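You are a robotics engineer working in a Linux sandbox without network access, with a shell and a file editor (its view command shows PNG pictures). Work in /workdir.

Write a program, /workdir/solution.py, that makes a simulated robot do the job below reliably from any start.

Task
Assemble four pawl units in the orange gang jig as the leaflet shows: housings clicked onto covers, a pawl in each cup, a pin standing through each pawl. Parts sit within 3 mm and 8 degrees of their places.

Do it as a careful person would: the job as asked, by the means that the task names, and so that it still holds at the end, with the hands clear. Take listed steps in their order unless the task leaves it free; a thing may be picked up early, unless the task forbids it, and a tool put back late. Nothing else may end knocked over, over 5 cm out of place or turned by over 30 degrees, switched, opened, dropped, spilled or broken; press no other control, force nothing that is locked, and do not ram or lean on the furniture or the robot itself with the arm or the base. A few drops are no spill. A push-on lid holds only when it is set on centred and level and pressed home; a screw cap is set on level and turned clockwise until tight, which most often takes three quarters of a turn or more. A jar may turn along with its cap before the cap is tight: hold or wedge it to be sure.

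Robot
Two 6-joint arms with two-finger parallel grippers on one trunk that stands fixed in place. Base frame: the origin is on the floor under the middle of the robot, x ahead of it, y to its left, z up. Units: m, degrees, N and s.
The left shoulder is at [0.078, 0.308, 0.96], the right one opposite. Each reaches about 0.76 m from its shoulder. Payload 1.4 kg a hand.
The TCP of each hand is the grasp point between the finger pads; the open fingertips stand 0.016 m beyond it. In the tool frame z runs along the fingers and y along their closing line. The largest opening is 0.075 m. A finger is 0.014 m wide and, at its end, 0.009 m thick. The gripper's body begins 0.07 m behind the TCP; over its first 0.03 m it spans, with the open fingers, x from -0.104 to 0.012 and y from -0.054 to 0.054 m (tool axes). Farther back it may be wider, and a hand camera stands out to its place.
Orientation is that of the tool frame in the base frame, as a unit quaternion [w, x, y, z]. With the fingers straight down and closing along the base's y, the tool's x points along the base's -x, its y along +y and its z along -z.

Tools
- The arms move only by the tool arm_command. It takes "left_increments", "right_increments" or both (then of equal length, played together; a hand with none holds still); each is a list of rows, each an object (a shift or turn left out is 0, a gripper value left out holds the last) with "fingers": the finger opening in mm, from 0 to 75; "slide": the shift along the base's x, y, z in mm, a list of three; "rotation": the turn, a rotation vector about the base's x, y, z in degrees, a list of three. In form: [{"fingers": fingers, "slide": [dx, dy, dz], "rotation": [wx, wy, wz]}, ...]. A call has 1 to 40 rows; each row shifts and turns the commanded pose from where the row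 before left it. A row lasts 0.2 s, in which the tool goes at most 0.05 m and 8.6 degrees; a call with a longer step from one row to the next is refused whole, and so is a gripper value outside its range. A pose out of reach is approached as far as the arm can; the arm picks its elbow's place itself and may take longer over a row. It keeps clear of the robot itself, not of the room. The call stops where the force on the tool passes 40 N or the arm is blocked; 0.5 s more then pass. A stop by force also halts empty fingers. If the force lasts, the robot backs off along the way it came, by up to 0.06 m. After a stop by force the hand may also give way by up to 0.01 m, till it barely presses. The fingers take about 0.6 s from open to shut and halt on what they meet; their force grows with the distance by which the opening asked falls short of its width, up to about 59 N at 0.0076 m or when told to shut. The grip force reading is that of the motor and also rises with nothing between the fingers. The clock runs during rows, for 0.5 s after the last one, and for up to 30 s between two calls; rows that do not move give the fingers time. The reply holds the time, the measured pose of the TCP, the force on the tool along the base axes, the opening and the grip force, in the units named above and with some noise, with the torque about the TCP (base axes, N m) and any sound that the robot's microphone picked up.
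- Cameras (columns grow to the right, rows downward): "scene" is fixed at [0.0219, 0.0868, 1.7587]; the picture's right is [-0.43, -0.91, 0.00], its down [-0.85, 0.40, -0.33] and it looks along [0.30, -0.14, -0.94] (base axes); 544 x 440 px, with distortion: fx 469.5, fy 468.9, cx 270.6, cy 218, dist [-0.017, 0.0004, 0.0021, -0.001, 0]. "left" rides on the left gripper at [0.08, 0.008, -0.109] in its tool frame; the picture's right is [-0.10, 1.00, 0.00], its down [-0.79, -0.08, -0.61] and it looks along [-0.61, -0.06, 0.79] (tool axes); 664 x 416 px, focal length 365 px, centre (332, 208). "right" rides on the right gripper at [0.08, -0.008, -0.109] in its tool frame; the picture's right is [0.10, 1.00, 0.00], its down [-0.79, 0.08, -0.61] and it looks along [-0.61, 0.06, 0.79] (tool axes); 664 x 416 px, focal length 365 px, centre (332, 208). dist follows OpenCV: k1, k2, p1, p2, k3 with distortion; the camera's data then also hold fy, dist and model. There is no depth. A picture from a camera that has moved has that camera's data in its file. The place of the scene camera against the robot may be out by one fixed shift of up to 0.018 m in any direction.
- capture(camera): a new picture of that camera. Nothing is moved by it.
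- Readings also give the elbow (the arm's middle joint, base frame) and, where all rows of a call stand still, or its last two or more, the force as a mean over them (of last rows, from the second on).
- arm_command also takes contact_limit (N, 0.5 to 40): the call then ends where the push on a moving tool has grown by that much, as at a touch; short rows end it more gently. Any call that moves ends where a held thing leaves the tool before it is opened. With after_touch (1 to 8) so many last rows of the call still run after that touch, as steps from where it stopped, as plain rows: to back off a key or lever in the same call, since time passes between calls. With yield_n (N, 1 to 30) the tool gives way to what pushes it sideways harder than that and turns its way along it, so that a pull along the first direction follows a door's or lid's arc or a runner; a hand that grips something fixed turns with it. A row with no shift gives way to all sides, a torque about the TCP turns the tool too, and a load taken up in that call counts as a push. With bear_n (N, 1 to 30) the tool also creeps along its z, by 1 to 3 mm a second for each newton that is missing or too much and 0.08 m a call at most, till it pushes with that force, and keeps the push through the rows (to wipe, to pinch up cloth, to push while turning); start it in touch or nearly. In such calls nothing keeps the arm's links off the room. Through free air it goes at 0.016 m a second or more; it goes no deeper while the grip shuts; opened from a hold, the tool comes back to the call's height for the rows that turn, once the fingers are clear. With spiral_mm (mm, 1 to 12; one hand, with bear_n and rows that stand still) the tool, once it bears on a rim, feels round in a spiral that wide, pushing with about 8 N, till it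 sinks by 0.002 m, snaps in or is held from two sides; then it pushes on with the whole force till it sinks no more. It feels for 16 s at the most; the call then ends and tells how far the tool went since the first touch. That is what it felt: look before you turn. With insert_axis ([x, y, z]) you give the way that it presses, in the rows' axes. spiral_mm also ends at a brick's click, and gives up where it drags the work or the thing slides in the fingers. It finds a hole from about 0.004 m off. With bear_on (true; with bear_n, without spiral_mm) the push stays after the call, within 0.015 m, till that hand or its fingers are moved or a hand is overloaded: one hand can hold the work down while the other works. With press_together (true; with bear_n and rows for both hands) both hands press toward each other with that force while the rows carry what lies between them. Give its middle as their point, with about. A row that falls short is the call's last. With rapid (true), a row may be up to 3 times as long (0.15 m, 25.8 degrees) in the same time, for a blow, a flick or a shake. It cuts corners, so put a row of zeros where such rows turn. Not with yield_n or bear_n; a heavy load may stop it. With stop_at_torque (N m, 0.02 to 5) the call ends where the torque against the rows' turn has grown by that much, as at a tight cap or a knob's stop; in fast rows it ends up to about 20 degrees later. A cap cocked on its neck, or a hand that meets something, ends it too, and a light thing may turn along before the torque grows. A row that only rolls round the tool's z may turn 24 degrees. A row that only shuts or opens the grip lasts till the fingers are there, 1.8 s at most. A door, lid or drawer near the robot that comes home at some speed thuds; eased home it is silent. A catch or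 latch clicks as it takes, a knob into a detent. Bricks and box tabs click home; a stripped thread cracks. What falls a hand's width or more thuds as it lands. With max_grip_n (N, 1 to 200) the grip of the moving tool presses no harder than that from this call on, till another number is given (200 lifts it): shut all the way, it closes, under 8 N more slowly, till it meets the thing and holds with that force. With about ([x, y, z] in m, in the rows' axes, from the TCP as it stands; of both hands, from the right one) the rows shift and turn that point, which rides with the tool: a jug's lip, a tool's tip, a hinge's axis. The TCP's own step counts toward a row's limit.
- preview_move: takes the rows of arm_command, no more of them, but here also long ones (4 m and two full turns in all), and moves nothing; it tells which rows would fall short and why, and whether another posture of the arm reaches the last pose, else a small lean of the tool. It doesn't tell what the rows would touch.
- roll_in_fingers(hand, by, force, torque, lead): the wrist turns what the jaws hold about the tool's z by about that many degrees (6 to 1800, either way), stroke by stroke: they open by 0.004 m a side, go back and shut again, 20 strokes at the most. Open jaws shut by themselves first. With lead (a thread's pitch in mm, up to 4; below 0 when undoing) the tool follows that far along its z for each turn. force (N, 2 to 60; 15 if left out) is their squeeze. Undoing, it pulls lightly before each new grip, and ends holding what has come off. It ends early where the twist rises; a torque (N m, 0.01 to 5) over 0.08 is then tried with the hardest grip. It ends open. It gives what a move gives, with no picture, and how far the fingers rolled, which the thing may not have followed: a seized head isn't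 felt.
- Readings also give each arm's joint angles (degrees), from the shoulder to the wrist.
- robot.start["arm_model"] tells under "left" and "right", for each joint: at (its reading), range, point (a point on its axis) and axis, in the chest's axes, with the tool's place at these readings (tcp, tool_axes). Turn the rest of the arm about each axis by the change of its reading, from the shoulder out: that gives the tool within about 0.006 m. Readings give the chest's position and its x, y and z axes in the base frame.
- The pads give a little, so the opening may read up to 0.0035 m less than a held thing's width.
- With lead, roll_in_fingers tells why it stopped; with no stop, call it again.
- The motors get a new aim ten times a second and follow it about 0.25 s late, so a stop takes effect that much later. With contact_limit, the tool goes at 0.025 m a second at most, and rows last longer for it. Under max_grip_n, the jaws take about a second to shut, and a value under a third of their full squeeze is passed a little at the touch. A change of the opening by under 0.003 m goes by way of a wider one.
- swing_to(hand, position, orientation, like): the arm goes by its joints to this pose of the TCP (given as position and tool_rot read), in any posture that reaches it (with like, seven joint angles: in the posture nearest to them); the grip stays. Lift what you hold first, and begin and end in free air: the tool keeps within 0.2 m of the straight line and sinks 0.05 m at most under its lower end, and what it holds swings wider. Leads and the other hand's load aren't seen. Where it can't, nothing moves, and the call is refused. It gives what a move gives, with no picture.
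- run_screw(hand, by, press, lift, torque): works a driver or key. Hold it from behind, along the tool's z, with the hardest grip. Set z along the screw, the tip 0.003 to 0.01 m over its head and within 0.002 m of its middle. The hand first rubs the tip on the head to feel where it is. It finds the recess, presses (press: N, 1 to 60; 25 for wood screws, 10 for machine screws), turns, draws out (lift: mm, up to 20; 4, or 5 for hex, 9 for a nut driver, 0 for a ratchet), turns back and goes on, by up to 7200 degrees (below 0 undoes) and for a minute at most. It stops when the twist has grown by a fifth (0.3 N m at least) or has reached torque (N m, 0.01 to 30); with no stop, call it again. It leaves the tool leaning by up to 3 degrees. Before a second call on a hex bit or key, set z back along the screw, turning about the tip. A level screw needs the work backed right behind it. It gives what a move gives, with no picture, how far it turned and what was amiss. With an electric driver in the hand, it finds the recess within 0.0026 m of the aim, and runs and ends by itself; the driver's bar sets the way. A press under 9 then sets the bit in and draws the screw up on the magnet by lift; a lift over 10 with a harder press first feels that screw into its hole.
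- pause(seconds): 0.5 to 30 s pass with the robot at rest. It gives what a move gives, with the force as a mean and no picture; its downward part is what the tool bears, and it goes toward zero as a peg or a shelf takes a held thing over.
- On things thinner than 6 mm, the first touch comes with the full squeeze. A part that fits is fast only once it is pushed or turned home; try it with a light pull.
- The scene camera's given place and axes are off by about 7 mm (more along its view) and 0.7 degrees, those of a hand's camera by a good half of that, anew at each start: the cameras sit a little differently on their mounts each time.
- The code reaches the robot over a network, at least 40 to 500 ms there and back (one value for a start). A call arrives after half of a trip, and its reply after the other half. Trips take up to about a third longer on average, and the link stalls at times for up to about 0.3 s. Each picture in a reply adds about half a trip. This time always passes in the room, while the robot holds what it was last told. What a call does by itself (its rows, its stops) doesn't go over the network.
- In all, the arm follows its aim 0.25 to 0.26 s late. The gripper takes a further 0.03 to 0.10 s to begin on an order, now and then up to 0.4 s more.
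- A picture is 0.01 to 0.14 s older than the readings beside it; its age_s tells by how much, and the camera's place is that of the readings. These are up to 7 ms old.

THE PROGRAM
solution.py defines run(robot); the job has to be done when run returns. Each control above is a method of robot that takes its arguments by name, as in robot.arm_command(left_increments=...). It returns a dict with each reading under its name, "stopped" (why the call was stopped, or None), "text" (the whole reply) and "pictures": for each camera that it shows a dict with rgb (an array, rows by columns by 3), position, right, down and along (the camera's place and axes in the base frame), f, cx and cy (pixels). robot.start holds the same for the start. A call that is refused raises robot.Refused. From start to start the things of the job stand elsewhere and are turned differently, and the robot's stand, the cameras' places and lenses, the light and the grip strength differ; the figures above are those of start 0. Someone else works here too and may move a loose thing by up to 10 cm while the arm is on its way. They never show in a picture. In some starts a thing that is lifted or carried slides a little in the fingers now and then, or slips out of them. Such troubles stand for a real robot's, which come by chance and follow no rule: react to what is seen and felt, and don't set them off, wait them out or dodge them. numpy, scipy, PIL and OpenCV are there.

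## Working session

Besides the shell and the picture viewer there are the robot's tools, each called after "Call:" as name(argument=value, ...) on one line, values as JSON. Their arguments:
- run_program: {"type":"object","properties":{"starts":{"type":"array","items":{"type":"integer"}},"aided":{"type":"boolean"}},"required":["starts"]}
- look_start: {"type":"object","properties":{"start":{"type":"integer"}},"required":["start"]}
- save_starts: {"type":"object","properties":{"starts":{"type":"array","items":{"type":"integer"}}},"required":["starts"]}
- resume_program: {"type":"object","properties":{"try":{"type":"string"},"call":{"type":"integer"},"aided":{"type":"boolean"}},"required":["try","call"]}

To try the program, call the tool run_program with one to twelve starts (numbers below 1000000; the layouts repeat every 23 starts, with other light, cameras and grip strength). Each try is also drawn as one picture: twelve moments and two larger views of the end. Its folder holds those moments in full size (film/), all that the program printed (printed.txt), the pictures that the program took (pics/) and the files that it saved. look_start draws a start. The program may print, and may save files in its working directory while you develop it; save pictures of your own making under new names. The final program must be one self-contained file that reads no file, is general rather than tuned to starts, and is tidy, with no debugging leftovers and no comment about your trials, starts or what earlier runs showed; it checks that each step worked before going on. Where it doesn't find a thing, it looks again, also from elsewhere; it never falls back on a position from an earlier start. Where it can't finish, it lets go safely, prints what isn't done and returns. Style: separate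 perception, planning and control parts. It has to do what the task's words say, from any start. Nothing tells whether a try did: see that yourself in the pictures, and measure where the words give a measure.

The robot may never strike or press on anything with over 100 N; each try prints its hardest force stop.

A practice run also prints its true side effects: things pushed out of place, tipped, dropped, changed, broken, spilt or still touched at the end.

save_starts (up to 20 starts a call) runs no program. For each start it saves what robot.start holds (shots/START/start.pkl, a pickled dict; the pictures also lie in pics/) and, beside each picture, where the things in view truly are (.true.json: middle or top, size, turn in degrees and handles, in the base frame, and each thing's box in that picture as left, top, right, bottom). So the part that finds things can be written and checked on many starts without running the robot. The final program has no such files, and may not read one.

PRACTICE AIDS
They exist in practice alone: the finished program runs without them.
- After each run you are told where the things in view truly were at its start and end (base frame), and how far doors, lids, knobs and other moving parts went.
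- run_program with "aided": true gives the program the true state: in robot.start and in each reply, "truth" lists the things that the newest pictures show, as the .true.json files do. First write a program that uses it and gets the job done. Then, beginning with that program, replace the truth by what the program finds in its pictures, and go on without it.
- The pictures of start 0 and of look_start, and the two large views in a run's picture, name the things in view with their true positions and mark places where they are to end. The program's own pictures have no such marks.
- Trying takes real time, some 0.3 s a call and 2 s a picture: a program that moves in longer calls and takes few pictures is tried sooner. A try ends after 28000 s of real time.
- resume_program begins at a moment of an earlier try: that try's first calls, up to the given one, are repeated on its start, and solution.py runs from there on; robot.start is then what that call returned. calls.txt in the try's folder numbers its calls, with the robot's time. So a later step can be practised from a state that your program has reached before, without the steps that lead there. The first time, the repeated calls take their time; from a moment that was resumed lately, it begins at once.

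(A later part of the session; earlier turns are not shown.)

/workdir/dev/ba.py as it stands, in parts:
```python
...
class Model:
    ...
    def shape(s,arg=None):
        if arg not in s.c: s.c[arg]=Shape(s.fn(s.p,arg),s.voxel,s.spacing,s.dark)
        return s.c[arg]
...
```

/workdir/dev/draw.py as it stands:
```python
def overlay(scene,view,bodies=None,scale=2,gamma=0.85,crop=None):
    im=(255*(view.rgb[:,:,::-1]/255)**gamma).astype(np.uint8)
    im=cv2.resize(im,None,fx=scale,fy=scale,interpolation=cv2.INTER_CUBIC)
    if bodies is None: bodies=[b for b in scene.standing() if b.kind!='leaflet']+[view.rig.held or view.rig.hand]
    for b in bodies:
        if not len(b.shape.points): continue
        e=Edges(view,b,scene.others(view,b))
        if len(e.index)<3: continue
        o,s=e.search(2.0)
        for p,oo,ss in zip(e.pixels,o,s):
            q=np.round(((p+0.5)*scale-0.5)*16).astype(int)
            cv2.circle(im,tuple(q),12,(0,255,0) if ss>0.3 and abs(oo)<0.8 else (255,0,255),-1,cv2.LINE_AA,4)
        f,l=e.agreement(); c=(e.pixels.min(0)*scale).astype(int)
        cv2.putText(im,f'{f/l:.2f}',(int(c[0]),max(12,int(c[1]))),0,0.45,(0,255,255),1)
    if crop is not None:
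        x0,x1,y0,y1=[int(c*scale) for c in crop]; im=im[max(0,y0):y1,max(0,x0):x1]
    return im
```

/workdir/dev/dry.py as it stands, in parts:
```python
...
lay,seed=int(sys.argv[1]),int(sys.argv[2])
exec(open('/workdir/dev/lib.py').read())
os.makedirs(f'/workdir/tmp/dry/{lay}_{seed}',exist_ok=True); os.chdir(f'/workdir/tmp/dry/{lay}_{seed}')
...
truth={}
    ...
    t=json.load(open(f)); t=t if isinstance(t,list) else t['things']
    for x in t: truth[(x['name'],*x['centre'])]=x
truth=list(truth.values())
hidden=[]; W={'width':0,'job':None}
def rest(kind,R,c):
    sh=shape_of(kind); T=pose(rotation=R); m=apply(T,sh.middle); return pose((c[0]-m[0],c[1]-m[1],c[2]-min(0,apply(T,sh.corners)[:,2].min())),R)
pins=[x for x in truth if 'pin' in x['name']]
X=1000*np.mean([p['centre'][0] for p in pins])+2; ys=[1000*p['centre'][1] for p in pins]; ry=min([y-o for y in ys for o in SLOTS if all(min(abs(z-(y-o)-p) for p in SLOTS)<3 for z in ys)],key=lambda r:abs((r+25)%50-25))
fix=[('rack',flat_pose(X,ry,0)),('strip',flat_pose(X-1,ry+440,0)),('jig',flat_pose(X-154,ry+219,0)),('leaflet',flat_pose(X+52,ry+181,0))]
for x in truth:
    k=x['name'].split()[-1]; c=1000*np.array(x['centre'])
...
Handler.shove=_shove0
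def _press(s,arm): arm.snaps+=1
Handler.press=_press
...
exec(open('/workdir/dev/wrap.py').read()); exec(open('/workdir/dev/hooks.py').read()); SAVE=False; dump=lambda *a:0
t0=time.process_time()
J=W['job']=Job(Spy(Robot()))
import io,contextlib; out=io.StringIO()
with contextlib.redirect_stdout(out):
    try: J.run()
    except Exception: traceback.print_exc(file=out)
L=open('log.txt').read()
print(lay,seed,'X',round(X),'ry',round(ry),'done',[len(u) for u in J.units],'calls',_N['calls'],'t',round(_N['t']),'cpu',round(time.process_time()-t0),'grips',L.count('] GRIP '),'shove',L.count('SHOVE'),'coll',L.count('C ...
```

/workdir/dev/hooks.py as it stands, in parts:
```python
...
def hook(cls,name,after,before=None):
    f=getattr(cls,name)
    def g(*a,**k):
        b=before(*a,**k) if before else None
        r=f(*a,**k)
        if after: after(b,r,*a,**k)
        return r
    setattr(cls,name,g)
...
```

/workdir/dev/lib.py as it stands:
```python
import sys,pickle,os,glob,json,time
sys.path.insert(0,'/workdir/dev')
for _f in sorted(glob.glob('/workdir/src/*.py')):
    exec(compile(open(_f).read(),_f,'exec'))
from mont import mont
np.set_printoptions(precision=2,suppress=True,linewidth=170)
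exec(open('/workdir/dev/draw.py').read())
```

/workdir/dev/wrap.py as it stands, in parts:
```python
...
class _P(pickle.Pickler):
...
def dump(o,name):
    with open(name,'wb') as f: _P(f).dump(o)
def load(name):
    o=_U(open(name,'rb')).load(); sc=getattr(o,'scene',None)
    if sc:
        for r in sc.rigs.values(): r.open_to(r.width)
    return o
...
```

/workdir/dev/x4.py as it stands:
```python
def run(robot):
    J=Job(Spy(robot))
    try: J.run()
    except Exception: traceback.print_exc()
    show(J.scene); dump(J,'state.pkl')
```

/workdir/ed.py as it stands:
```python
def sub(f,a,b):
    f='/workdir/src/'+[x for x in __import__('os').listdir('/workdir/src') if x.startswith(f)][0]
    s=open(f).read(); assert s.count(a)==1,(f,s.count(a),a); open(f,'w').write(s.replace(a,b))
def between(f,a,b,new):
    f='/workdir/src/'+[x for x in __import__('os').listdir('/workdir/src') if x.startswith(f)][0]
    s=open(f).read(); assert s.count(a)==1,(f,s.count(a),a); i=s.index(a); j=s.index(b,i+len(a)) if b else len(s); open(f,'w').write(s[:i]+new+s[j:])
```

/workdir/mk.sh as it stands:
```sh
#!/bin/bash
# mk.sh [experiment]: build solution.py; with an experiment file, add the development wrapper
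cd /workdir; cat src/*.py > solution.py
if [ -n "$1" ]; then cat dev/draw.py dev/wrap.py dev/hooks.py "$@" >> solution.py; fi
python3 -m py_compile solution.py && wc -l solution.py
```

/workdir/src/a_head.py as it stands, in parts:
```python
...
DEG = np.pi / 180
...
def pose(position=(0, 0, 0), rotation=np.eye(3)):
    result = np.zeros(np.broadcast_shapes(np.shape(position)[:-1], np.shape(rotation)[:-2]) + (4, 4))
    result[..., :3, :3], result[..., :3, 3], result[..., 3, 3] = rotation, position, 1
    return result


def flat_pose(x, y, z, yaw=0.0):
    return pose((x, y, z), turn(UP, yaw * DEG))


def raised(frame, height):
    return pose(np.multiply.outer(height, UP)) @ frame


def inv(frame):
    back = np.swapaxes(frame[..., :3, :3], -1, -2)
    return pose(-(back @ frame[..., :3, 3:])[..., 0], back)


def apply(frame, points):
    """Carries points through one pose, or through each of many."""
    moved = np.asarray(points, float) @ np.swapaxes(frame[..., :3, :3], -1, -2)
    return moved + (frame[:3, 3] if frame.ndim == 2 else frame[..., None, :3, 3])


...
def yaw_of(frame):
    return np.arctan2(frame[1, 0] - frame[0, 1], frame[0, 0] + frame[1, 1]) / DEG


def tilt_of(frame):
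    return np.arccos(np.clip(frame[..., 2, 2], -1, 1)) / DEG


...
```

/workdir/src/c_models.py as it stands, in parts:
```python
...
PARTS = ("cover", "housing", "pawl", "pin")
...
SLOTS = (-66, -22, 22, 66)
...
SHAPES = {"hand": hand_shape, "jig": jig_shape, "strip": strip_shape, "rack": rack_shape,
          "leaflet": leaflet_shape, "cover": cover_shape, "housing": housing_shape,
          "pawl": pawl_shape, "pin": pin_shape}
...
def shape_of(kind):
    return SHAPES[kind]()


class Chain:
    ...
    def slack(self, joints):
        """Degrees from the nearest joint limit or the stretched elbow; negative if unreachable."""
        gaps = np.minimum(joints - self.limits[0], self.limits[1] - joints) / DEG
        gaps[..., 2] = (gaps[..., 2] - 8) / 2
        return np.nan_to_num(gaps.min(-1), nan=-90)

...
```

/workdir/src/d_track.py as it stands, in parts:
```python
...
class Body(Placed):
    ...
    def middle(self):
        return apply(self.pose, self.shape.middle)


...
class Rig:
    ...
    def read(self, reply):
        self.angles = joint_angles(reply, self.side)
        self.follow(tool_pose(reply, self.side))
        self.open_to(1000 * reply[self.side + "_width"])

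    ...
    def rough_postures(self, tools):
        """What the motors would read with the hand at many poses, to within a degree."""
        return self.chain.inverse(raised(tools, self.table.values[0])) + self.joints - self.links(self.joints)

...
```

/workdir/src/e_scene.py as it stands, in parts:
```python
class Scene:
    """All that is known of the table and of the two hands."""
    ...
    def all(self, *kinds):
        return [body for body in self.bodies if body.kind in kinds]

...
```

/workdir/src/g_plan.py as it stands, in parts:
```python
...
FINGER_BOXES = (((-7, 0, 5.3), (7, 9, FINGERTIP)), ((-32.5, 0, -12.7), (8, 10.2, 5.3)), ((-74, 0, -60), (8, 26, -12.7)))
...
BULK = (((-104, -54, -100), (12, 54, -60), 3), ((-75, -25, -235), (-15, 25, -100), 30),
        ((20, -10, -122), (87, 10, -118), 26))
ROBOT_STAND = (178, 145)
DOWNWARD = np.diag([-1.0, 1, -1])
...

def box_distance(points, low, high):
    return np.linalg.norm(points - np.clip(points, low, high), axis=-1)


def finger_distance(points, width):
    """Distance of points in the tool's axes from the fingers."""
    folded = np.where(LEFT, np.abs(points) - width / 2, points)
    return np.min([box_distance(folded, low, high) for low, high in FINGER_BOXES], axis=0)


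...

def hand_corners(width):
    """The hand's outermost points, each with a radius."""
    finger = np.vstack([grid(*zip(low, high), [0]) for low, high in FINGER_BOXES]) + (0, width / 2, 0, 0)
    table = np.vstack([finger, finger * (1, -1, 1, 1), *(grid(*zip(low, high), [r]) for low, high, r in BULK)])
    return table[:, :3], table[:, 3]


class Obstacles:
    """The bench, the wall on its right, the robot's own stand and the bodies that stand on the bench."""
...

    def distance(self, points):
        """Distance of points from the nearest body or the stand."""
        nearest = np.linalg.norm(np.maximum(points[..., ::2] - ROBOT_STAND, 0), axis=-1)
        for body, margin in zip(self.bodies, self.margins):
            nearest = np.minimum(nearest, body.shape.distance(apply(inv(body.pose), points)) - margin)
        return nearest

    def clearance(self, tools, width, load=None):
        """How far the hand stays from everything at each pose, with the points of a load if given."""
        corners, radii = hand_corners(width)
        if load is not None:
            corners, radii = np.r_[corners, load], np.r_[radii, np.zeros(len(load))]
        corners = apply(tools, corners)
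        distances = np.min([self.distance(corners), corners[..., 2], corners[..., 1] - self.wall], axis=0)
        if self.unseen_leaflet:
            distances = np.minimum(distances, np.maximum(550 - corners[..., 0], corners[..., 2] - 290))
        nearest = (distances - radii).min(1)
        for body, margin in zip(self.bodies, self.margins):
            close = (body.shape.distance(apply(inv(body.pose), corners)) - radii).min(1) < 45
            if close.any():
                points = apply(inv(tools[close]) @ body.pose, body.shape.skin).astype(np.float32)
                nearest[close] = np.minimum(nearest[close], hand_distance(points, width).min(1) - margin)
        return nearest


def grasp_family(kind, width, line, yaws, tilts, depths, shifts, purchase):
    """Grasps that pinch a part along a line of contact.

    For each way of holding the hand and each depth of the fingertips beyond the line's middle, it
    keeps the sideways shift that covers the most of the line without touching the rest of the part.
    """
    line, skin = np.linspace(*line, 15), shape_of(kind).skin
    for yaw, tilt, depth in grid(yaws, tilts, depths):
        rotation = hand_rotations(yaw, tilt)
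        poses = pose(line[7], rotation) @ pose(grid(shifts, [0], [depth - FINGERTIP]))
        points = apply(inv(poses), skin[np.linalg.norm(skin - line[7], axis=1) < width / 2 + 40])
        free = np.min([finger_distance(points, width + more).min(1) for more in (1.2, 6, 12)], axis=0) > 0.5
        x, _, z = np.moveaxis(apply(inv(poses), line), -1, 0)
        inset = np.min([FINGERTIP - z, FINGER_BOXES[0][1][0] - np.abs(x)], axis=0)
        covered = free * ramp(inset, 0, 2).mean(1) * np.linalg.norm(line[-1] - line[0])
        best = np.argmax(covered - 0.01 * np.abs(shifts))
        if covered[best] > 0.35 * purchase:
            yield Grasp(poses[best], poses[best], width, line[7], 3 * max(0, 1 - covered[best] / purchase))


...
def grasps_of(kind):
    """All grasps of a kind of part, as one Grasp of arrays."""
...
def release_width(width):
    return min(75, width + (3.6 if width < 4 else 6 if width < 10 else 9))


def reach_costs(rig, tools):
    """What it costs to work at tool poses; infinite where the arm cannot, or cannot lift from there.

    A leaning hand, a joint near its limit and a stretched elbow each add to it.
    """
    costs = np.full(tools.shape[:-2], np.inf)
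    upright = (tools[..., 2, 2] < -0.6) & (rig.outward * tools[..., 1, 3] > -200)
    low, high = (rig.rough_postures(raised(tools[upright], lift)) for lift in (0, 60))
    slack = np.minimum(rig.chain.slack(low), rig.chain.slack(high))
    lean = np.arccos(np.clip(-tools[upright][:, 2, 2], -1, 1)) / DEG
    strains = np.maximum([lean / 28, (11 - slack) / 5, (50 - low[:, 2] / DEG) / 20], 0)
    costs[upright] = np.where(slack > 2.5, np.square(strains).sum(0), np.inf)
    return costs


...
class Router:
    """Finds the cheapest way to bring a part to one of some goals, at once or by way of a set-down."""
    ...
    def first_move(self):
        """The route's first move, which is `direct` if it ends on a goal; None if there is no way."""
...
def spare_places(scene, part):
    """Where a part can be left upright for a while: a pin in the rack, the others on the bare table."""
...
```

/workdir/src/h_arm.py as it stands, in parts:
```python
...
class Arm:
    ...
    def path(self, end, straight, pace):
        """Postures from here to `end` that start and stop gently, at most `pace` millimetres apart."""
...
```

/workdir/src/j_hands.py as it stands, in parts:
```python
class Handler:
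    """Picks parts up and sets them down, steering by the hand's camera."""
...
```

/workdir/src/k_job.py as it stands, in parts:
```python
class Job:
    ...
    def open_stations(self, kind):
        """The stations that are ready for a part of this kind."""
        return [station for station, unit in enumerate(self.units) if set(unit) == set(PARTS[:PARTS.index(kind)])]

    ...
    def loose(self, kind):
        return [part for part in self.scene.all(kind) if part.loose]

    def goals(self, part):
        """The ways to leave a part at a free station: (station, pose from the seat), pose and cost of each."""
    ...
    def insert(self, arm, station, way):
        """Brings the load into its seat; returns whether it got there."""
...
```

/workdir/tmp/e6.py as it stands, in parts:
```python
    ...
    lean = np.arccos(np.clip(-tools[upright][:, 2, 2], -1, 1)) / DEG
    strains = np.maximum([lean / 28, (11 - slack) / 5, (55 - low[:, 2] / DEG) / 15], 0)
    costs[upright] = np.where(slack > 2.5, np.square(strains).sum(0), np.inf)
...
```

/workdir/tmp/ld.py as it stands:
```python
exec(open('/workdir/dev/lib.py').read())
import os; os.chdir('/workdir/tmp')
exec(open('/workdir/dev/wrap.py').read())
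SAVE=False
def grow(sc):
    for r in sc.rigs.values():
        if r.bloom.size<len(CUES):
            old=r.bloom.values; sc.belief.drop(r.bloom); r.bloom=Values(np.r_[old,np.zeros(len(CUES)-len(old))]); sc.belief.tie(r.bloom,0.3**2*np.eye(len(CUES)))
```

Call:
save_starts(starts=[28,33,35,38,44,31,36,51,56,58,61,67,54,59,29,27])

```text
shots/28: start.pkl, pics/000_scene.true.json, pics/000_right.true.json, pics/000_left.true.json
shots/33: start.pkl, pics/000_scene.true.json, pics/000_right.true.json, pics/000_left.true.json
shots/35: start.pkl, pics/000_scene.true.json, pics/000_right.true.json, pics/000_left.true.json
shots/38: start.pkl, pics/000_scene.true.json, pics/000_right.true.json, pics/000_left.true.json
shots/44: start.pkl, pics/000_scene.true.json, pics/000_right.true.json, pics/000_left.true.json
shots/31: start.pkl, pics/000_scene.true.json, pics/000_right.true.json, pics/000_left.true.json
shots/36: start.pkl, pics/000_scene.true.json, pics/000_right.true.json, pics/000_left.true.json
shots/51: start.pkl, pics/000_scene.true.json, pics/000_right.true.json, pics/000_left.true.json
shots/56: start.pkl, pics/000_scene.true.json, pics/000_right.true.json, pics/000_left.true.json
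shots/58: start.pkl, pics/000_scene.true.json, pics/000_right.true.json, pics/000_left.true.json
shots/61: start.pkl, pics/000_scene.true.json, pics/000_right.true.json, pics/000_left.true.json
shots/67: start.pkl, pics/000_scene.true.json, pics/000_right.true.json, pics/000_left.true.json
shots/54: start.pkl, pics/000_scene.true.json, pics/000_right.true.json, pics/000_left.true.json
shots/59: start.pkl, pics/000_scene.true.json, pics/000_right.true.json, pics/000_left.true.json
shots/29: start.pkl, pics/000_scene.true.json, pics/000_right.true.json, pics/000_left.true.json
shots/27: start.pkl, pics/000_scene.true.json, pics/000_right.true.json, pics/000_left.true.json
```

```bash
cd /workdir && python3 - <<'E'
import sys; sys.path.insert(0,'/workdir')
from ed import *
between('g_',"def box_distance(","def hand_corners",
'''def box_distance(coordinates, low, high):
    return np.sqrt(sum(np.square(c - c.clip(a, b)) for c, a, b in zip(coordinates, low, high)))


def hand_distance(points, width, bulk=BULK):
    """Distance of points in the tool's axes from the fingers and the bulk behind them."""
    x, y, z = np.ascontiguousarray(np.moveaxis(points, -1, 0), np.float32)
    folded = x, np.abs(y) - np.float32(width / 2), z
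    return functools.reduce(np.minimum, [box_distance(folded, low, high) for low, high in FINGER_BOXES]
                            + [box_distance((x, y, z), low, high) - radius for low, high, radius in bulk])


''')
sub('g_',"finger_distance(points, width + more)","hand_distance(points, width + more, ())")
between('g_',"        corners = apply(tools, corners)\n","def grasp_family",
'''        corners = apply(tools, corners)
        to_bodies = self.distances(corners)
        distances = np.min([*to_bodies, corners[..., 2], corners[..., 1] - self.wall], axis=0)
        if self.unseen_leaflet:
            distances = np.minimum(distances, np.maximum(550 - corners[..., 0], corners[..., 2] - 290))
        nearest = (distances - radii).min(1)
        for body, margin, to_body in zip(self.bodies, self.margins, to_bodies):
            close = (to_body - radii).min(1) < np.minimum(nearest, 15) + 30
            if close.any():
                points = apply(inv(tools[close]) @ body.pose, body.shape.skin)
                nearest[close] = np.minimum(nearest[close], hand_distance(points, width).min(1) - margin)
        return nearest


''')
between('g_',"    def distance(self, points):\n        \"\"\"Distance of points from the nearest body","    def clearance(",
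'''    def distances(self, points):
        """Distance of points from each body and, last, from the stand."""
        return [*(body.shape.distance(apply(inv(body.pose), points)) - margin
                  for body, margin in zip(self.bodies, self.margins)),
                np.linalg.norm(np.maximum(points[..., ::2] - ROBOT_STAND, 0), axis=-1)]

    def distance(self, points):
        return np.min(self.distances(points), axis=0)

''')
E
cat > tmp/d1.py <<'E'
exec(open('/workdir/dev/lib.py').read())
for k in SHAPES: print(k,len(shape_of(k).skin))
for k in PARTS: print(k,len(grasps_of(k).pose))
E
python3 tmp/d1.py; export OMP_NUM_THREADS=1 OPENBLAS_NUM_THREADS=1; (python3 -m cProfile -o /workdir/tmp/prof.out dev/dry.py 2 0 & python3 dev/dry.py 1 0; wait); python3 -c "
import pstats,glob; pstats.Stats('/workdir/tmp/prof.out').strip_dirs().sort_stats('cumtime').print_stats(30)" | cut -c1-130 | tail -30;  grep -h "COLLIDE\|GRIP \|TROUB" tmp/dry/2_0/log.txt | cut -c1-170
```

```text
hand 2870
jig 4104
strip 844
rack 1064
leaflet 1154
cover 688
housing 1274
pawl 204
pin 81
cover 55
housing 528
pawl 1500
pin 144
2 0 X 497 ry -250 done [4, 4, 4, 4] calls 746 t 1087 cpu 155 grips 23 shove 0 coll 0 moved 0 | Trouble: no clear way was found. 
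1 0 X 597 ry -150 done [4, 0, 4, 4] calls 628 t 895 cpu 164 grips 17 shove 0 coll 1 moved 0 | Trouble: no cover can be picked up. Not done: station 2 lacks its cover, housing, pawl, pin. 
        1    0.000    0.000  157.763  157.763 k_job.py:239(run)
    19/16    0.000    0.000  157.762    9.860 k_job.py:214(repeat)
   236/41    0.004    0.000  157.193    3.834 <string>:8(g)
        2    0.000    0.000  139.883   69.941 k_job.py:227(assemble)
       31    0.001    0.000  139.592    4.503 k_job.py:195(advance)
       21    0.001    0.000   88.340    4.207 k_job.py:56(fetch)
     6070    3.626    0.001   77.860    0.013 g_plan.py:64(clearance)
       21    0.001    0.000   64.570    3.075 g_plan.py:300(plan_move)
       23    0.003    0.000   62.873    2.734 g_plan.py:245(first_move)
       29    0.026    0.001   60.723    2.094 g_plan.py:234(_search)
      813    0.250    0.000   60.498    0.074 g_plan.py:201(_check)
      247    0.018    0.000   47.408    0.192 <string>:34(_move)
      247    0.036    0.000   45.739    0.185 h_arm.py:106(move)
       95    0.007    0.000   42.489    0.447 h_arm.py:188(travel)
       18    0.001    0.000   36.077    2.004 k_job.py:112(deliver)
     6236    0.356    0.000   35.669    0.006 g_plan.py:55(distances)
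   116689    1.122    0.000   35.015    0.000 g_plan.py:57(<genexpr>)
   204001    3.742    0.000   28.542    0.000 {built-in method builtins.sum}
      506    0.019    0.000   28.160    0.056 <string>:63(_command)
    14422    0.348    0.000   26.990    0.002 c_models.py:234(loads)
      506    0.010    0.000   26.200    0.052 h_arm.py:58(command)
    34557    2.372    0.000   26.160    0.001 g_plan.py:32(hand_distance)
      746    0.014    0.000   24.580    0.033 <string>:17(g)
    51184    4.640    0.000   24.564    0.000 c_models.py:170(motions)
      506    0.442    0.001   24.552    0.049 dry.py:87(arm_command)
   110480   10.960    0.000   24.225    0.000 b_shape.py:106(distance)
       15    0.001    0.000   23.495    1.566 i_job.py:37(close_views)
       35    0.002    0.000   23.492    0.671 i_job.py:21(view)


[24 35s] GRIP cover [482.5 -90.6   0. ] yaw 86.0 tilt 0.0 left True w 70 tip [ 5.8 -2.   9.9] roll 0 goal [291.   19.   17.4] yaw 0.0 tilt 0.0 lean 24 24
[46 72s] GRIP cover [ 242.4 -191.9    0. ] yaw 7.0 tilt 0.0 left True w 70 tip [ 5.8 -1.4  9.7] roll 0 goal [291.   19.   17.4] yaw 0.0 tilt 0.0 lean 16 16
[46 72s] TROUBLE no clear way was found
[48 76s] GRIP cover [ 242.4 -191.9    0. ] yaw 7.0 tilt 0.0 left True w 70 tip [ 5.8 -1.4  9.7] roll 0 goal [291.   19.   17.4] yaw 0.0 tilt 0.0 lean 16 16
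[48 76s] TROUBLE no clear way was found
[48 76s] GRIP cover [ 242.4 -191.9    0. ] yaw 7.0 tilt 0.0 left True w 70 tip [ 5.8 -2.6 10.3] roll 0 goal [291.   19.   17.4] yaw 0.0 tilt 0.0 lean 32 32
[48 76s] TROUBLE no clear way was found
[48 76s] GRIP cover [ 242.4 -191.9    0. ] yaw 7.0 tilt 0.0 right True w 70 tip [ 5.8  2.6 10.3] roll 0 goal [291.   19.   17.4] yaw 0.0 tilt 0.0 lean 32 32
[70 114s] GRIP cover [ 402.1 -307.6    0. ] yaw 98.0 tilt 0.0 right False w 58 tip [ 0.5  0.  11. ] roll 0 goal [ 375.4 -225.8    0. ] yaw 30.0 tilt 0.0 lean 0 0
[92 145s] GRIP cover [ 375.4 -225.8   -1.5] yaw 30.0 tilt 0.0 right True w 70 tip [5.8 0.7 9.5] roll 0 goal [291.   19.   17.4] yaw 0.0 tilt 0.0 lean 8 8
[113 175s] GRIP cover [ 281.4 -322.5    0. ] yaw 78.0 tilt 0.0 right False w 58 tip [ 0.5  0.  11. ] roll 0 goal [ 314.4 -234.     0. ] yaw 0.0 tilt 0.0 lean 0 0
[135 206s] GRIP cover [ 314.4 -234.    -1.5] yaw 0.0 tilt 0.0 right True w 70 tip [5.8 0.7 9.5] roll 0 goal [291.   19.   17.4] yaw 0.0 tilt 0.0 lean 8 8
[156 236s] GRIP housing [492.7  15.2   0. ] yaw -4.0 tilt 0.0 left True w 22 tip [ 0.4 -1.6 21.7] roll 0 goal [395.  -81.   36.7] yaw 0.0 tilt 0.0 lean 16 16
[180 272s] GRIP housing [259.6 162.7   0. ] yaw 79.0 tilt 0.0 left True w 22 tip [ 0.   0.  21.5] roll 0 goal [395.   19.   36.7] yaw 0.0 tilt 0.0 lean 0 0
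[200 305s] GRIP housing [345.8 326.7   0. ] yaw -17.0 tilt 0.0 left True w 22 tip [ 0.   0.  21.5] roll 0 goal [291.  -81.   36.7] yaw 0.0 tilt 0.0 lean 0 0
[221 335s] GRIP housing [476.8 355.    0. ] yaw 59.0 tilt 0.0 left True w 22 tip [ 0.   0.  21.5] roll 0 goal [291.   19.   36.7] yaw 0.0 tilt 0.0 lean 0 0
[251 385s] GRIP pawl [487.2 130.7   8.5] yaw 133.2 tilt 0.0 left True w 8 tip [0.1 0.1 6.7] roll 0 goal [369.5 -64.   48.6] yaw 0.0 tilt 0.0 lean 16 16
[293 447s] GRIP pawl [495.2 167.6  16. ] yaw 13.9 tilt 0.0 left True w 8 tip [0.  0.  5.7] roll 0 goal [369.5  36.   47.8] yaw 0.0 tilt 0.0 lean 0 0
[335 501s] GRIP pawl [497.5 209.   16. ] yaw 147.7 tilt 0.0 left True w 8 tip [0.  0.  5.7] roll 0 goal [265.5 -64.   47.8] yaw 0.0 tilt 0.0 lean 0 0
[376 562s] GRIP pawl [265.5 -63.9  46. ] yaw 10.0 tilt 0.0 right True w 8 tip [0.  0.  6.8] roll 0 goal [265.5 -63.9  47. ] yaw 0.0 tilt 0.0 lean 0 0
[399 599s] GRIP pawl [495.1 252.2  16. ] yaw 94.4 tilt 0.0 left True w 8 tip [0.  0.  5.7] roll 0 goal [265.5  36.   47.8] yaw 0.0 tilt 0.0 lean 0 0
[441 660s] GRIP pin [ 497. -184.    8.] yaw 0.0 tilt 0.0 right True w 5 tip [ 0.   0.  19.5] roll 0 goal [369.5  36.   40.5] yaw 45.0 tilt 0.0 lean 0 0
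[504 736s] GRIP pin [ 497. -228.    8.] yaw 0.0 tilt 0.0 right True w 5 tip [ 0.   0.  19.5] roll 0 goal [369.5  36.   40.5] yaw 30.0 tilt 0.0 lean 0 0
[564 812s] GRIP pawl [369.5  36.   46. ] yaw -10.0 tilt 0.0 right True w 8 tip [0.  0.  6.8] roll 0 goal [369.5  36.   47. ] yaw -0.0 tilt 0.0 lean 0 0
[587 851s] GRIP pin [ 497. -272.    8.] yaw 0.0 tilt 0.0 right True w 5 tip [ 0.   0.  19.5] roll 0 goal [265.5 -64.   40.5] yaw 0.0 tilt 0.0 lean 0 0
[649 927s] GRIP pin [ 497. -316.    8.] yaw 0.0 tilt 0.0 right True w 5 tip [ 0.   0.  19.5] roll 0 goal [265.5  36.   40.5] yaw 180.0 tilt 0.0 lean 0 0
```

```bash
cd /workdir && cat >> dev/dry.py <<'E'
J.scene.views=[]; J.lookout.arms={}; 
with open('end.pkl','wb') as f: _P(f).dump(J)
E
cat > tmp/d2.py <<'E'
exec(open('/workdir/tmp/ld.py').read())
J=load('/workdir/runs/028_start70/ck29.pkl'); sc=J.scene
for r in sc.rigs.values(): r.angles=r.joints
part=[b for b in sc.all('cover') if b.middle[0]>640][0]
start=pickle.load(open('/workdir/shots/1/start.pkl','rb'))
for name,rig,T in (('run',sc.rigs['right'],part.pose),('dry',Scene(start).rigs['right'],flat_pose(655,-309,0,23))):
    g=grasps_of('cover'); tools=T@g.pose; q=rig.rough_postures(tools); q2=rig.rough_postures(raised(tools,60))
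    print(name,T[:3,3],rig.chain.points[0])
    for i in range(len(tools)):
        if np.isfinite(q[i]).all(): print(round(g.width[i]),round(180-tilt_of(tools[i])),q[i]/DEG,rig.chain.slack(q[i]).round(1),rig.chain.slack(q2[i]).round(1),reach_costs(rig,tools[i:i+1]),g.cost[i].round(1),Obstacles(sc,[part]).clearance(tools[i:i+1],75))
E
python3 tmp/d2.py; grep -h "GRIP cover" runs/028_start70/log.txt | cut -c1-170
```

```text
run [ 649.27 -303.85   -0.01] [  60.04 -300.21  919.  ]
58 24 [ -2.75  80.04  23.37  53.07  79.16 -18.67] 6.7 -90.0 [inf] 0.0 [8.5]
58 24 [ -2.72  81.05  21.73  53.69  79.18 -18.64] 5.9 -90.0 [inf] 0.0 [6.67]
58 32 [ -3.89  65.36  55.29  28.51  75.53 -18.19] 22.6 20.0 [1.3] 0.0 [7.9]
58 32 [ -3.84  65.82  54.78  28.56  75.56 -18.14] 22.4 19.8 [1.3] 0.0 [6.2]
58 40 [ -5.07  59.21  71.27  11.28  71.85 -17.17] 30.6 29.1 [2.03] 0.0 [7.43]
58 40 [ -5.04  59.57  71.11  11.08  71.87 -17.15] 30.6 29.1 [2.03] 0.0 [5.26]
58 48 [ -6.26  56.    82.93  -4.76  68.21 -15.54] 36.5 35.6 [2.93] 0.0 [7.12]
58 48 [ -6.21  56.41  82.66  -4.91  68.24 -15.51] 36.3 35.5 [2.93] 0.0 [5.03]
58 32 [ -7.92  56.12  86.02   7.95  73.6  158.16] -40.2 -40.2 [inf] 0.0 [-2.08]
58 32 [ -7.86  56.52  85.67   7.88  73.63 158.22] -40.2 -40.2 [inf] 0.0 [-3.78]
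58 24 [ -6.78  58.16  76.    23.02  77.68 157.52] -39.5 -39.5 [inf] 0.0 [8.5]
58 24 [ -6.73  58.54  75.72  22.92  77.7  157.56] -39.6 -39.6 [inf] 0.0 [6.67]
58 16 [ -5.59  62.67  62.59  38.95  81.7  157.48] -39.5 -39.5 [inf] 0.0 [9.23]
58 16 [ -5.57  63.    62.39  38.81  81.7  157.51] -39.5 -39.5 [inf] 0.0 [7.3]
58 8 [ -4.41  71.33  42.19  57.74  85.54 157.96] -40.0 -40.0 [inf] 0.0 [10.07]
58 8 [ -4.39  71.6   42.1   57.56  85.54 157.98] -40.0 -40.0 [inf] 0.0 [8.08]
dry [ 655. -309.    0.] [  60.1 -300.   919.1]
58 32 [ -3.32  67.32  51.75  31.68  76.42 -22.76] 20.9 17.9 [1.31] 0.0 [7.9]
58 32 [ -3.27  67.8   51.18  31.75  76.44 -22.71] 20.6 17.7 [1.31] 0.0 [6.2]
58 40 [ -4.49  60.65  68.73  13.94  72.75 -21.73] 29.4 27.7 [2.04] 0.0 [7.44]
58 40 [ -4.46  61.01  68.56  13.75  72.76 -21.7 ] 29.3 27.7 [2.04] 0.0 [5.26]
58 48 [ -5.66  57.22  80.81  -2.29  69.13 -20.09] 35.4 34.5 [2.94] 0.0 [7.12]
58 48 [ -5.62  57.63  80.52  -2.44  69.16 -20.05] 35.3 34.4 [2.94] 0.0 [5.04]
58 32 [ -7.3   57.26  84.01  10.37  74.5  153.65] -35.6 -35.6 [inf] 0.0 [-2.16]
58 32 [ -7.23  57.67  83.64  10.32  74.53 153.7 ] -35.7 -35.7 [inf] 0.0 [-3.86]
58 24 [ -6.17  59.49  73.67  25.58  78.57 152.98] -35.0 -35.0 [inf] 0.0 [8.5]
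58 24 [ -6.13  59.87  73.38  25.49  78.59 153.03] -35.0 -35.0 [inf] 0.0 [6.67]
58 16 [ -5.    64.33  59.62  41.83  82.57 152.93] -34.9 -34.9 [inf] 0.0 [9.23]
58 16 [ -4.97  64.67  59.41  41.7   82.58 152.96] -35.0 -35.0 [inf] 0.0 [7.3]
58 8 [ -3.83  74.2   36.78  61.86  86.4  153.4 ] -35.4 -35.4 [inf] 0.0 [10.06]
58 8 [ -3.82  74.48  36.67  61.69  86.4  153.41] -35.4 -35.4 [inf] 0.0 [8.08]
[29 98s] GRIP cover [488.4 -90.5   0.1] yaw 12.5 tilt 0.1 right True w 58 tip [ 1.6  0.  11.2] roll 0 goal [379.6 122.8  17.7] yaw 0.4 tilt 0.1 lean 16 16
[49 138s] GRIP cover [ 357.6 -158.2    0.1] yaw 15.0 tilt 0.0 right True w 58 tip [ 1.6  0.  11.2] roll 0 goal [379.1 120.9  17.7] yaw 0.3 tilt 0.1 lean 16 16
[79 187s] GRIP cover [ 480.8 -200.7    0.1] yaw -20.9 tilt 0.1 right True w 58 tip [ 1.6  0.  11.2] roll 0 goal [379.3 120.6  17.6] yaw 0.3 tilt 0.1 lean 16 16
[111 240s] GRIP cover [ 648.5 -306.6   -0.1] yaw 23.4 tilt 0.0 right True w 58 tip [ 3.1  0.  11.9] roll 0 goal [483.2 120.7  17.5] yaw 0.4 tilt 0.1 lean 40 40
```

```bash
cd /workdir && python3 - <<'E'
import sys; sys.path.insert(0,'/workdir')
from ed import *
s=open('dev/dry.py').read()
s=s.replace("t0=time.process_time()\n","""t0=time.process_time()
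class Stop(Exception): pass
def _stop(s,*a):
    W['tr']=W.get('tr',0)+1
    if W['tr']>int(os.environ.get('MAXT',7)): raise Stop()
hook(Trouble,'__init__',None,_stop)
""").replace("    except Exception: traceback.print_exc(file=out)","    except Stop: print('STOPPED')\n    except Exception: traceback.print_exc(file=out)")
s=s.replace("def _press(s,arm)","_sink=Handler.sink\ndef _sink0(s,arm,place,*a): return _sink(s,arm,place if arm.rig.held.small else raised(place,1.5),*a)\nHandler.sink=_sink0\ndef _press(s,arm)")
open('dev/dry.py','w').write(s)
E
MAXT=0 python3 dev/dry.py 1 0; cat > tmp/d3.py <<'E'
exec(open('/workdir/tmp/ld.py').read())
import sys
J=load(f'/workdir/tmp/dry/{sys.argv[1]}/end.pkl'); sc=J.scene; kind=sys.argv[2]
for part in J.loose(kind):
    lab,places,costs=J.goals(part); print(part.pose[:3,3],yaw_of(part.pose),tilt_of(part.pose),J.open_stations(kind))
    st=spare_places(sc,part); print('stages',np.unique(st[:,:2,3].round(-2),axis=0).tolist(),len(st))
    R=Router(sc,part,part.pose,places,costs,st,J.shunned); t=time.time(); print(R.first_move(),time.time()-t)
    print('pick',np.isfinite(R.costs[0]).sum(),'goal',np.isfinite(R.costs[R.goals]).sum(),R.checked[R.goals].sum(),'stage',np.isfinite(R.costs[R.stages]).sum(),R.checked[R.stages].any(1).sum())
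    g=R.grasps
    if kind=='cover':
      for p in range(len(places)):
        tools=places[p]@g.pose
        for i in range(len(tools)):
            c=[reach_costs(r,tools[i:i+1])[0] for r in sc.rigs.values()]
            if min(c)<99: print(p,round(g.width[i]),round(180-tilt_of(tools[i])),np.round(c,1),R.obstacles.clearance(tools[i:i+1],g.width[i]),R.obstacles.clearance(tools[i:i+1],release_width(g.width[i])),R.costs[1+p].reshape(2,-1)[:,i])
E
python3 tmp/d3.py 1_0 cover
```

```text
1 0 X 597 ry -150 done [1, 0, 1, 1] calls 93 t 134 cpu 13 grips 3 shove 0 coll 0 moved 0 | STOPPED 
[495.53 -94.59   0.  ] 12.0 0.0 [1]
stages [[400.0, -400.0], [400.0, -300.0], [400.0, -200.0], [400.0, -100.0], [500.0, -400.0], [500.0, -300.0], [500.0, -200.0], [600.0, -400.0], [600.0, -300.0]] 168
None 0.3977541923522949
pick 0 goal 31 0 stage 5715 0
0 58 0 [0.5 inf] [0.] [0.] [0.48  inf]
0 58 0 [0.3 inf] [0.] [0.] [0.34  inf]
0 58 8 [0.1 inf] [0.] [0.9] [0.08  inf]
0 58 8 [0.1 inf] [0.] [0.31] [0.08  inf]
0 58 16 [0.3 inf] [2.62] [2.83] [0.33  inf]
0 58 16 [0.3 inf] [0.62] [1.21] [0.33  inf]
0 58 24 [0.7 inf] [5.82] [5.92] [0.73  inf]
0 58 24 [0.7 inf] [3.82] [3.97] [0.73  inf]
0 58 32 [1.3 inf] [9.06] [9.12] [1.31  inf]
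0 58 32 [1.3 inf] [7.06] [7.14] [1.31  inf]
0 58 40 [2.  2.1] [8.41] [8.41] [2.04 2.07]
0 58 40 [2.  2.1] [6.93] [6.93] [2.04 2.07]
0 58 48 [2.9 2.9] [2.47] [2.47] [2.94 2.94]
0 58 48 [2.9 2.9] [0.51] [0.51] [2.94 2.94]
0 70 0 [ 0. inf] [3.3] [3.57] [ 0. inf]
0 70 8 [0.5 inf] [5.53] [5.85] [0.52  inf]
0 70 16 [2.2 inf] [7.2] [7.69] [2.19  inf]
0 70 40 [inf 2.5] [5.08] [5.08] [ inf 2.48]
0 70 48 [inf 2.9] [-3.7] [-3.7] [ inf 2.94]
0 70 8 [0.8 inf] [8.1] [8.54] [0.84  inf]
0 70 0 [ 0. inf] [8.44] [8.8] [ 0. inf]
0 70 8 [0.1 inf] [7.2] [7.61] [0.08  inf]
0 70 16 [0.3 inf] [6.14] [6.63] [0.33  inf]
0 70 24 [0.7 inf] [4.9] [5.5] [0.73  inf]
0 70 32 [1.3 inf] [3.42] [4.23] [1.31  inf]
0 70 40 [ 2. inf] [1.7] [2.91] [2.04  inf]
0 70 48 [2.9 inf] [-1.16] [-1.16] [2.94  inf]
[495.53 -93.59   0.  ] 12.0 0.0 [1]
stages [[400.0, -400.0], [400.0, -300.0], [400.0, -200.0], [400.0, -100.0], [500.0, -400.0], [500.0, -300.0], [500.0, -200.0], [600.0, -400.0], [600.0, -300.0]] 168
None 0.3963935375213623
pick 0 goal 31 0 stage 5715 0
0 58 0 [0.5 inf] [0.] [0.] [0.48  inf]
0 58 0 [0.3 inf] [0.] [0.] [0.34  inf]
0 58 8 [0.1 inf] [0.] [0.9] [0.08  inf]
0 58 8 [0.1 inf] [0.] [0.31] [0.08  inf]
0 58 16 [0.3 inf] [2.62] [2.83] [0.33  inf]
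0 58 16 [0.3 inf] [0.62] [1.21] [0.33  inf]
0 58 24 [0.7 inf] [5.82] [5.92] [0.73  inf]
0 58 24 [0.7 inf] [3.82] [3.97] [0.73  inf]
0 58 32 [1.3 inf] [9.06] [9.12] [1.31  inf]
0 58 32 [1.3 inf] [7.06] [7.14] [1.31  inf]
0 58 40 [2.  2.1] [8.41] [8.41] [2.04 2.07]
0 58 40 [2.  2.1] [6.93] [6.93] [2.04 2.07]
0 58 48 [2.9 2.9] [2.47] [2.47] [2.94 2.94]
0 58 48 [2.9 2.9] [0.51] [0.51] [2.94 2.94]
0 70 0 [ 0. inf] [3.3] [3.57] [ 0. inf]
0 70 8 [0.5 inf] [5.53] [5.85] [0.52  inf]
0 70 16 [2.2 inf] [7.2] [7.69] [2.19  inf]
0 70 40 [inf 2.5] [5.08] [5.08] [ inf 2.48]
0 70 48 [inf 2.9] [-3.7] [-3.7] [ inf 2.94]
0 70 8 [0.8 inf] [8.1] [8.54] [0.84  inf]
0 70 0 [ 0. inf] [8.44] [8.8] [ 0. inf]
0 70 8 [0.1 inf] [7.2] [7.61] [0.08  inf]
0 70 16 [0.3 inf] [6.14] [6.63] [0.33  inf]
0 70 24 [0.7 inf] [4.9] [5.5] [0.73  inf]
0 70 32 [1.3 inf] [3.42] [4.23] [1.31  inf]
0 70 40 [ 2. inf] [1.7] [2.91] [2.04  inf]
0 70 48 [2.9 inf] [-1.16] [-1.16] [2.94  inf]
```

```bash
cd /workdir && python3 - <<'E'
import sys; sys.path.insert(0,'/workdir')
from ed import *
s=open('dev/dry.py').read()
s=s.replace("for x in t: truth[(x['name'],*x['centre'])]=x","""for x in t:
        same=[y for y in truth.values() if y['name']==x['name']]
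        if len(same)<4 and all(np.linalg.norm(np.subtract(y['centre'],x['centre']))>0.02 for y in same): truth[(x['name'],*x['centre'])]=x""")
s=s.replace("pins=[x for x in truth if 'pin' in x['name']]\n","pins=[x for x in truth if 'pin' in x['name']]\nif not pins:\n    pw=[1000*np.array(x['centre']) for x in truth if 'pawl' in x['name']]; px=min((497,547,597),key=lambda v:abs(v-np.median([p[0] for p in pw]))); py=round((np.mean([p[1] for p in pw])-440)/50)*50; pins=[{'centre':[(px-2)/1000,(py+y)/1000]} for y in SLOTS]\n")
open('dev/dry.py','w').write(s)
sub('g_',"""    strains = np.maximum([lean / 28, (11 - slack) / 5, (55""".replace("(55","(50"),"""    crossing = -rig.outward * low[:, 0] / DEG
    strains = np.maximum([lean / 28, (11 - slack) / 5, (crossing - 58) / 6, (50""")
sub('g_',"A leaning hand, a joint near its limit and a stretched elbow each add to it.","A leaning hand, a joint near its limit, an arm across the trunk and a stretched elbow each add to it.")
E
cat > tmp/d4.py <<'E'
exec(open('/workdir/dev/lib.py').read())
sc=Scene(pickle.load(open('/workdir/shots/1/start.pkl','rb')))
for s,r in sc.rigs.items():
    for p in ((265,-64,60),(242,-192,20),(265,36,60),(300,140,60)): print(s,p,r.rough_postures(pose(p,DOWNWARD))/DEG)
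E
python3 tmp/d4.py
cat > dry_all.sh <<'E'
#!/bin/bash
# dry_all.sh SEED layouts... : runs from a frozen copy of the sources
export OMP_NUM_THREADS=1 OPENBLAS_NUM_THREADS=1; seed=$1; shift
for l in "$@"; do nice python3 /workdir/dev/dry.py $l $seed >> /workdir/tmp/dry/all.txt 2>&1; done
E
chmod +x dry_all.sh; rm -f tmp/dry/all.txt; (setsid nohup ./dry_all.sh 1 $(seq 0 22) >/dev/null 2>&1 &) ; ./mk.sh dev/x4.py
```

```text
left (265, -64, 60) [55.64 46.19 81.55 52.26 90.   55.64]
left (242, -192, 20) [65.35   nan   nan   nan 90.   65.34]
left (265, 36, 60) [ 46.7   31.21 107.78  41.    90.    46.69]
left (300, 140, 60) [ 29.41  24.74 118.24  37.01  90.    29.41]
right (265, -64, 60) [ 43.47  27.71 113.49  38.79  90.    43.47]
right (242, -192, 20) [ 25.55  19.55 139.93  20.52  90.    25.55]
right (265, 36, 60) [53.46 41.5  89.99 48.5  90.   53.47]
right (300, 140, 60) [57.16 72.26 31.52 76.21 90.   57.17]
2761 solution.py
```

```bash
cd /workdir && ls && wc -l src/*.py && cat tmp/dry/all.txt; ps aux | grep -c dry.py; grep -n "crossing" src/*.py
```

```text
__pycache__
cr.py
dev
dry_all.sh
ed.py
lg.sh
mk.sh
old
ov.sh
pics
res.sh
runs
shots
solution.py
src
src_bak1
src_bak2
src_bak3
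src_bak4
start0
tmp
   123 src/a_head.py
   162 src/b_shape.py
   243 src/c_models.py
   489 src/d_track.py
   264 src/e_scene.py
   127 src/f_small.py
   457 src/g_plan.py
   202 src/h_arm.py
   122 src/i_job.py
   188 src/j_hands.py
   254 src/k_job.py
  2631 total
1
src/g_plan.py:162:    crossing = -rig.outward * low[:, 0] / DEG
src/g_plan.py:163:    strains = np.maximum([lean / 28, (11 - slack) / 5, (crossing - 58) / 6, (50 - low[:, 2] / DEG) / 20], 0)cat: tmp/dry/all.txt: No such file or directory
```

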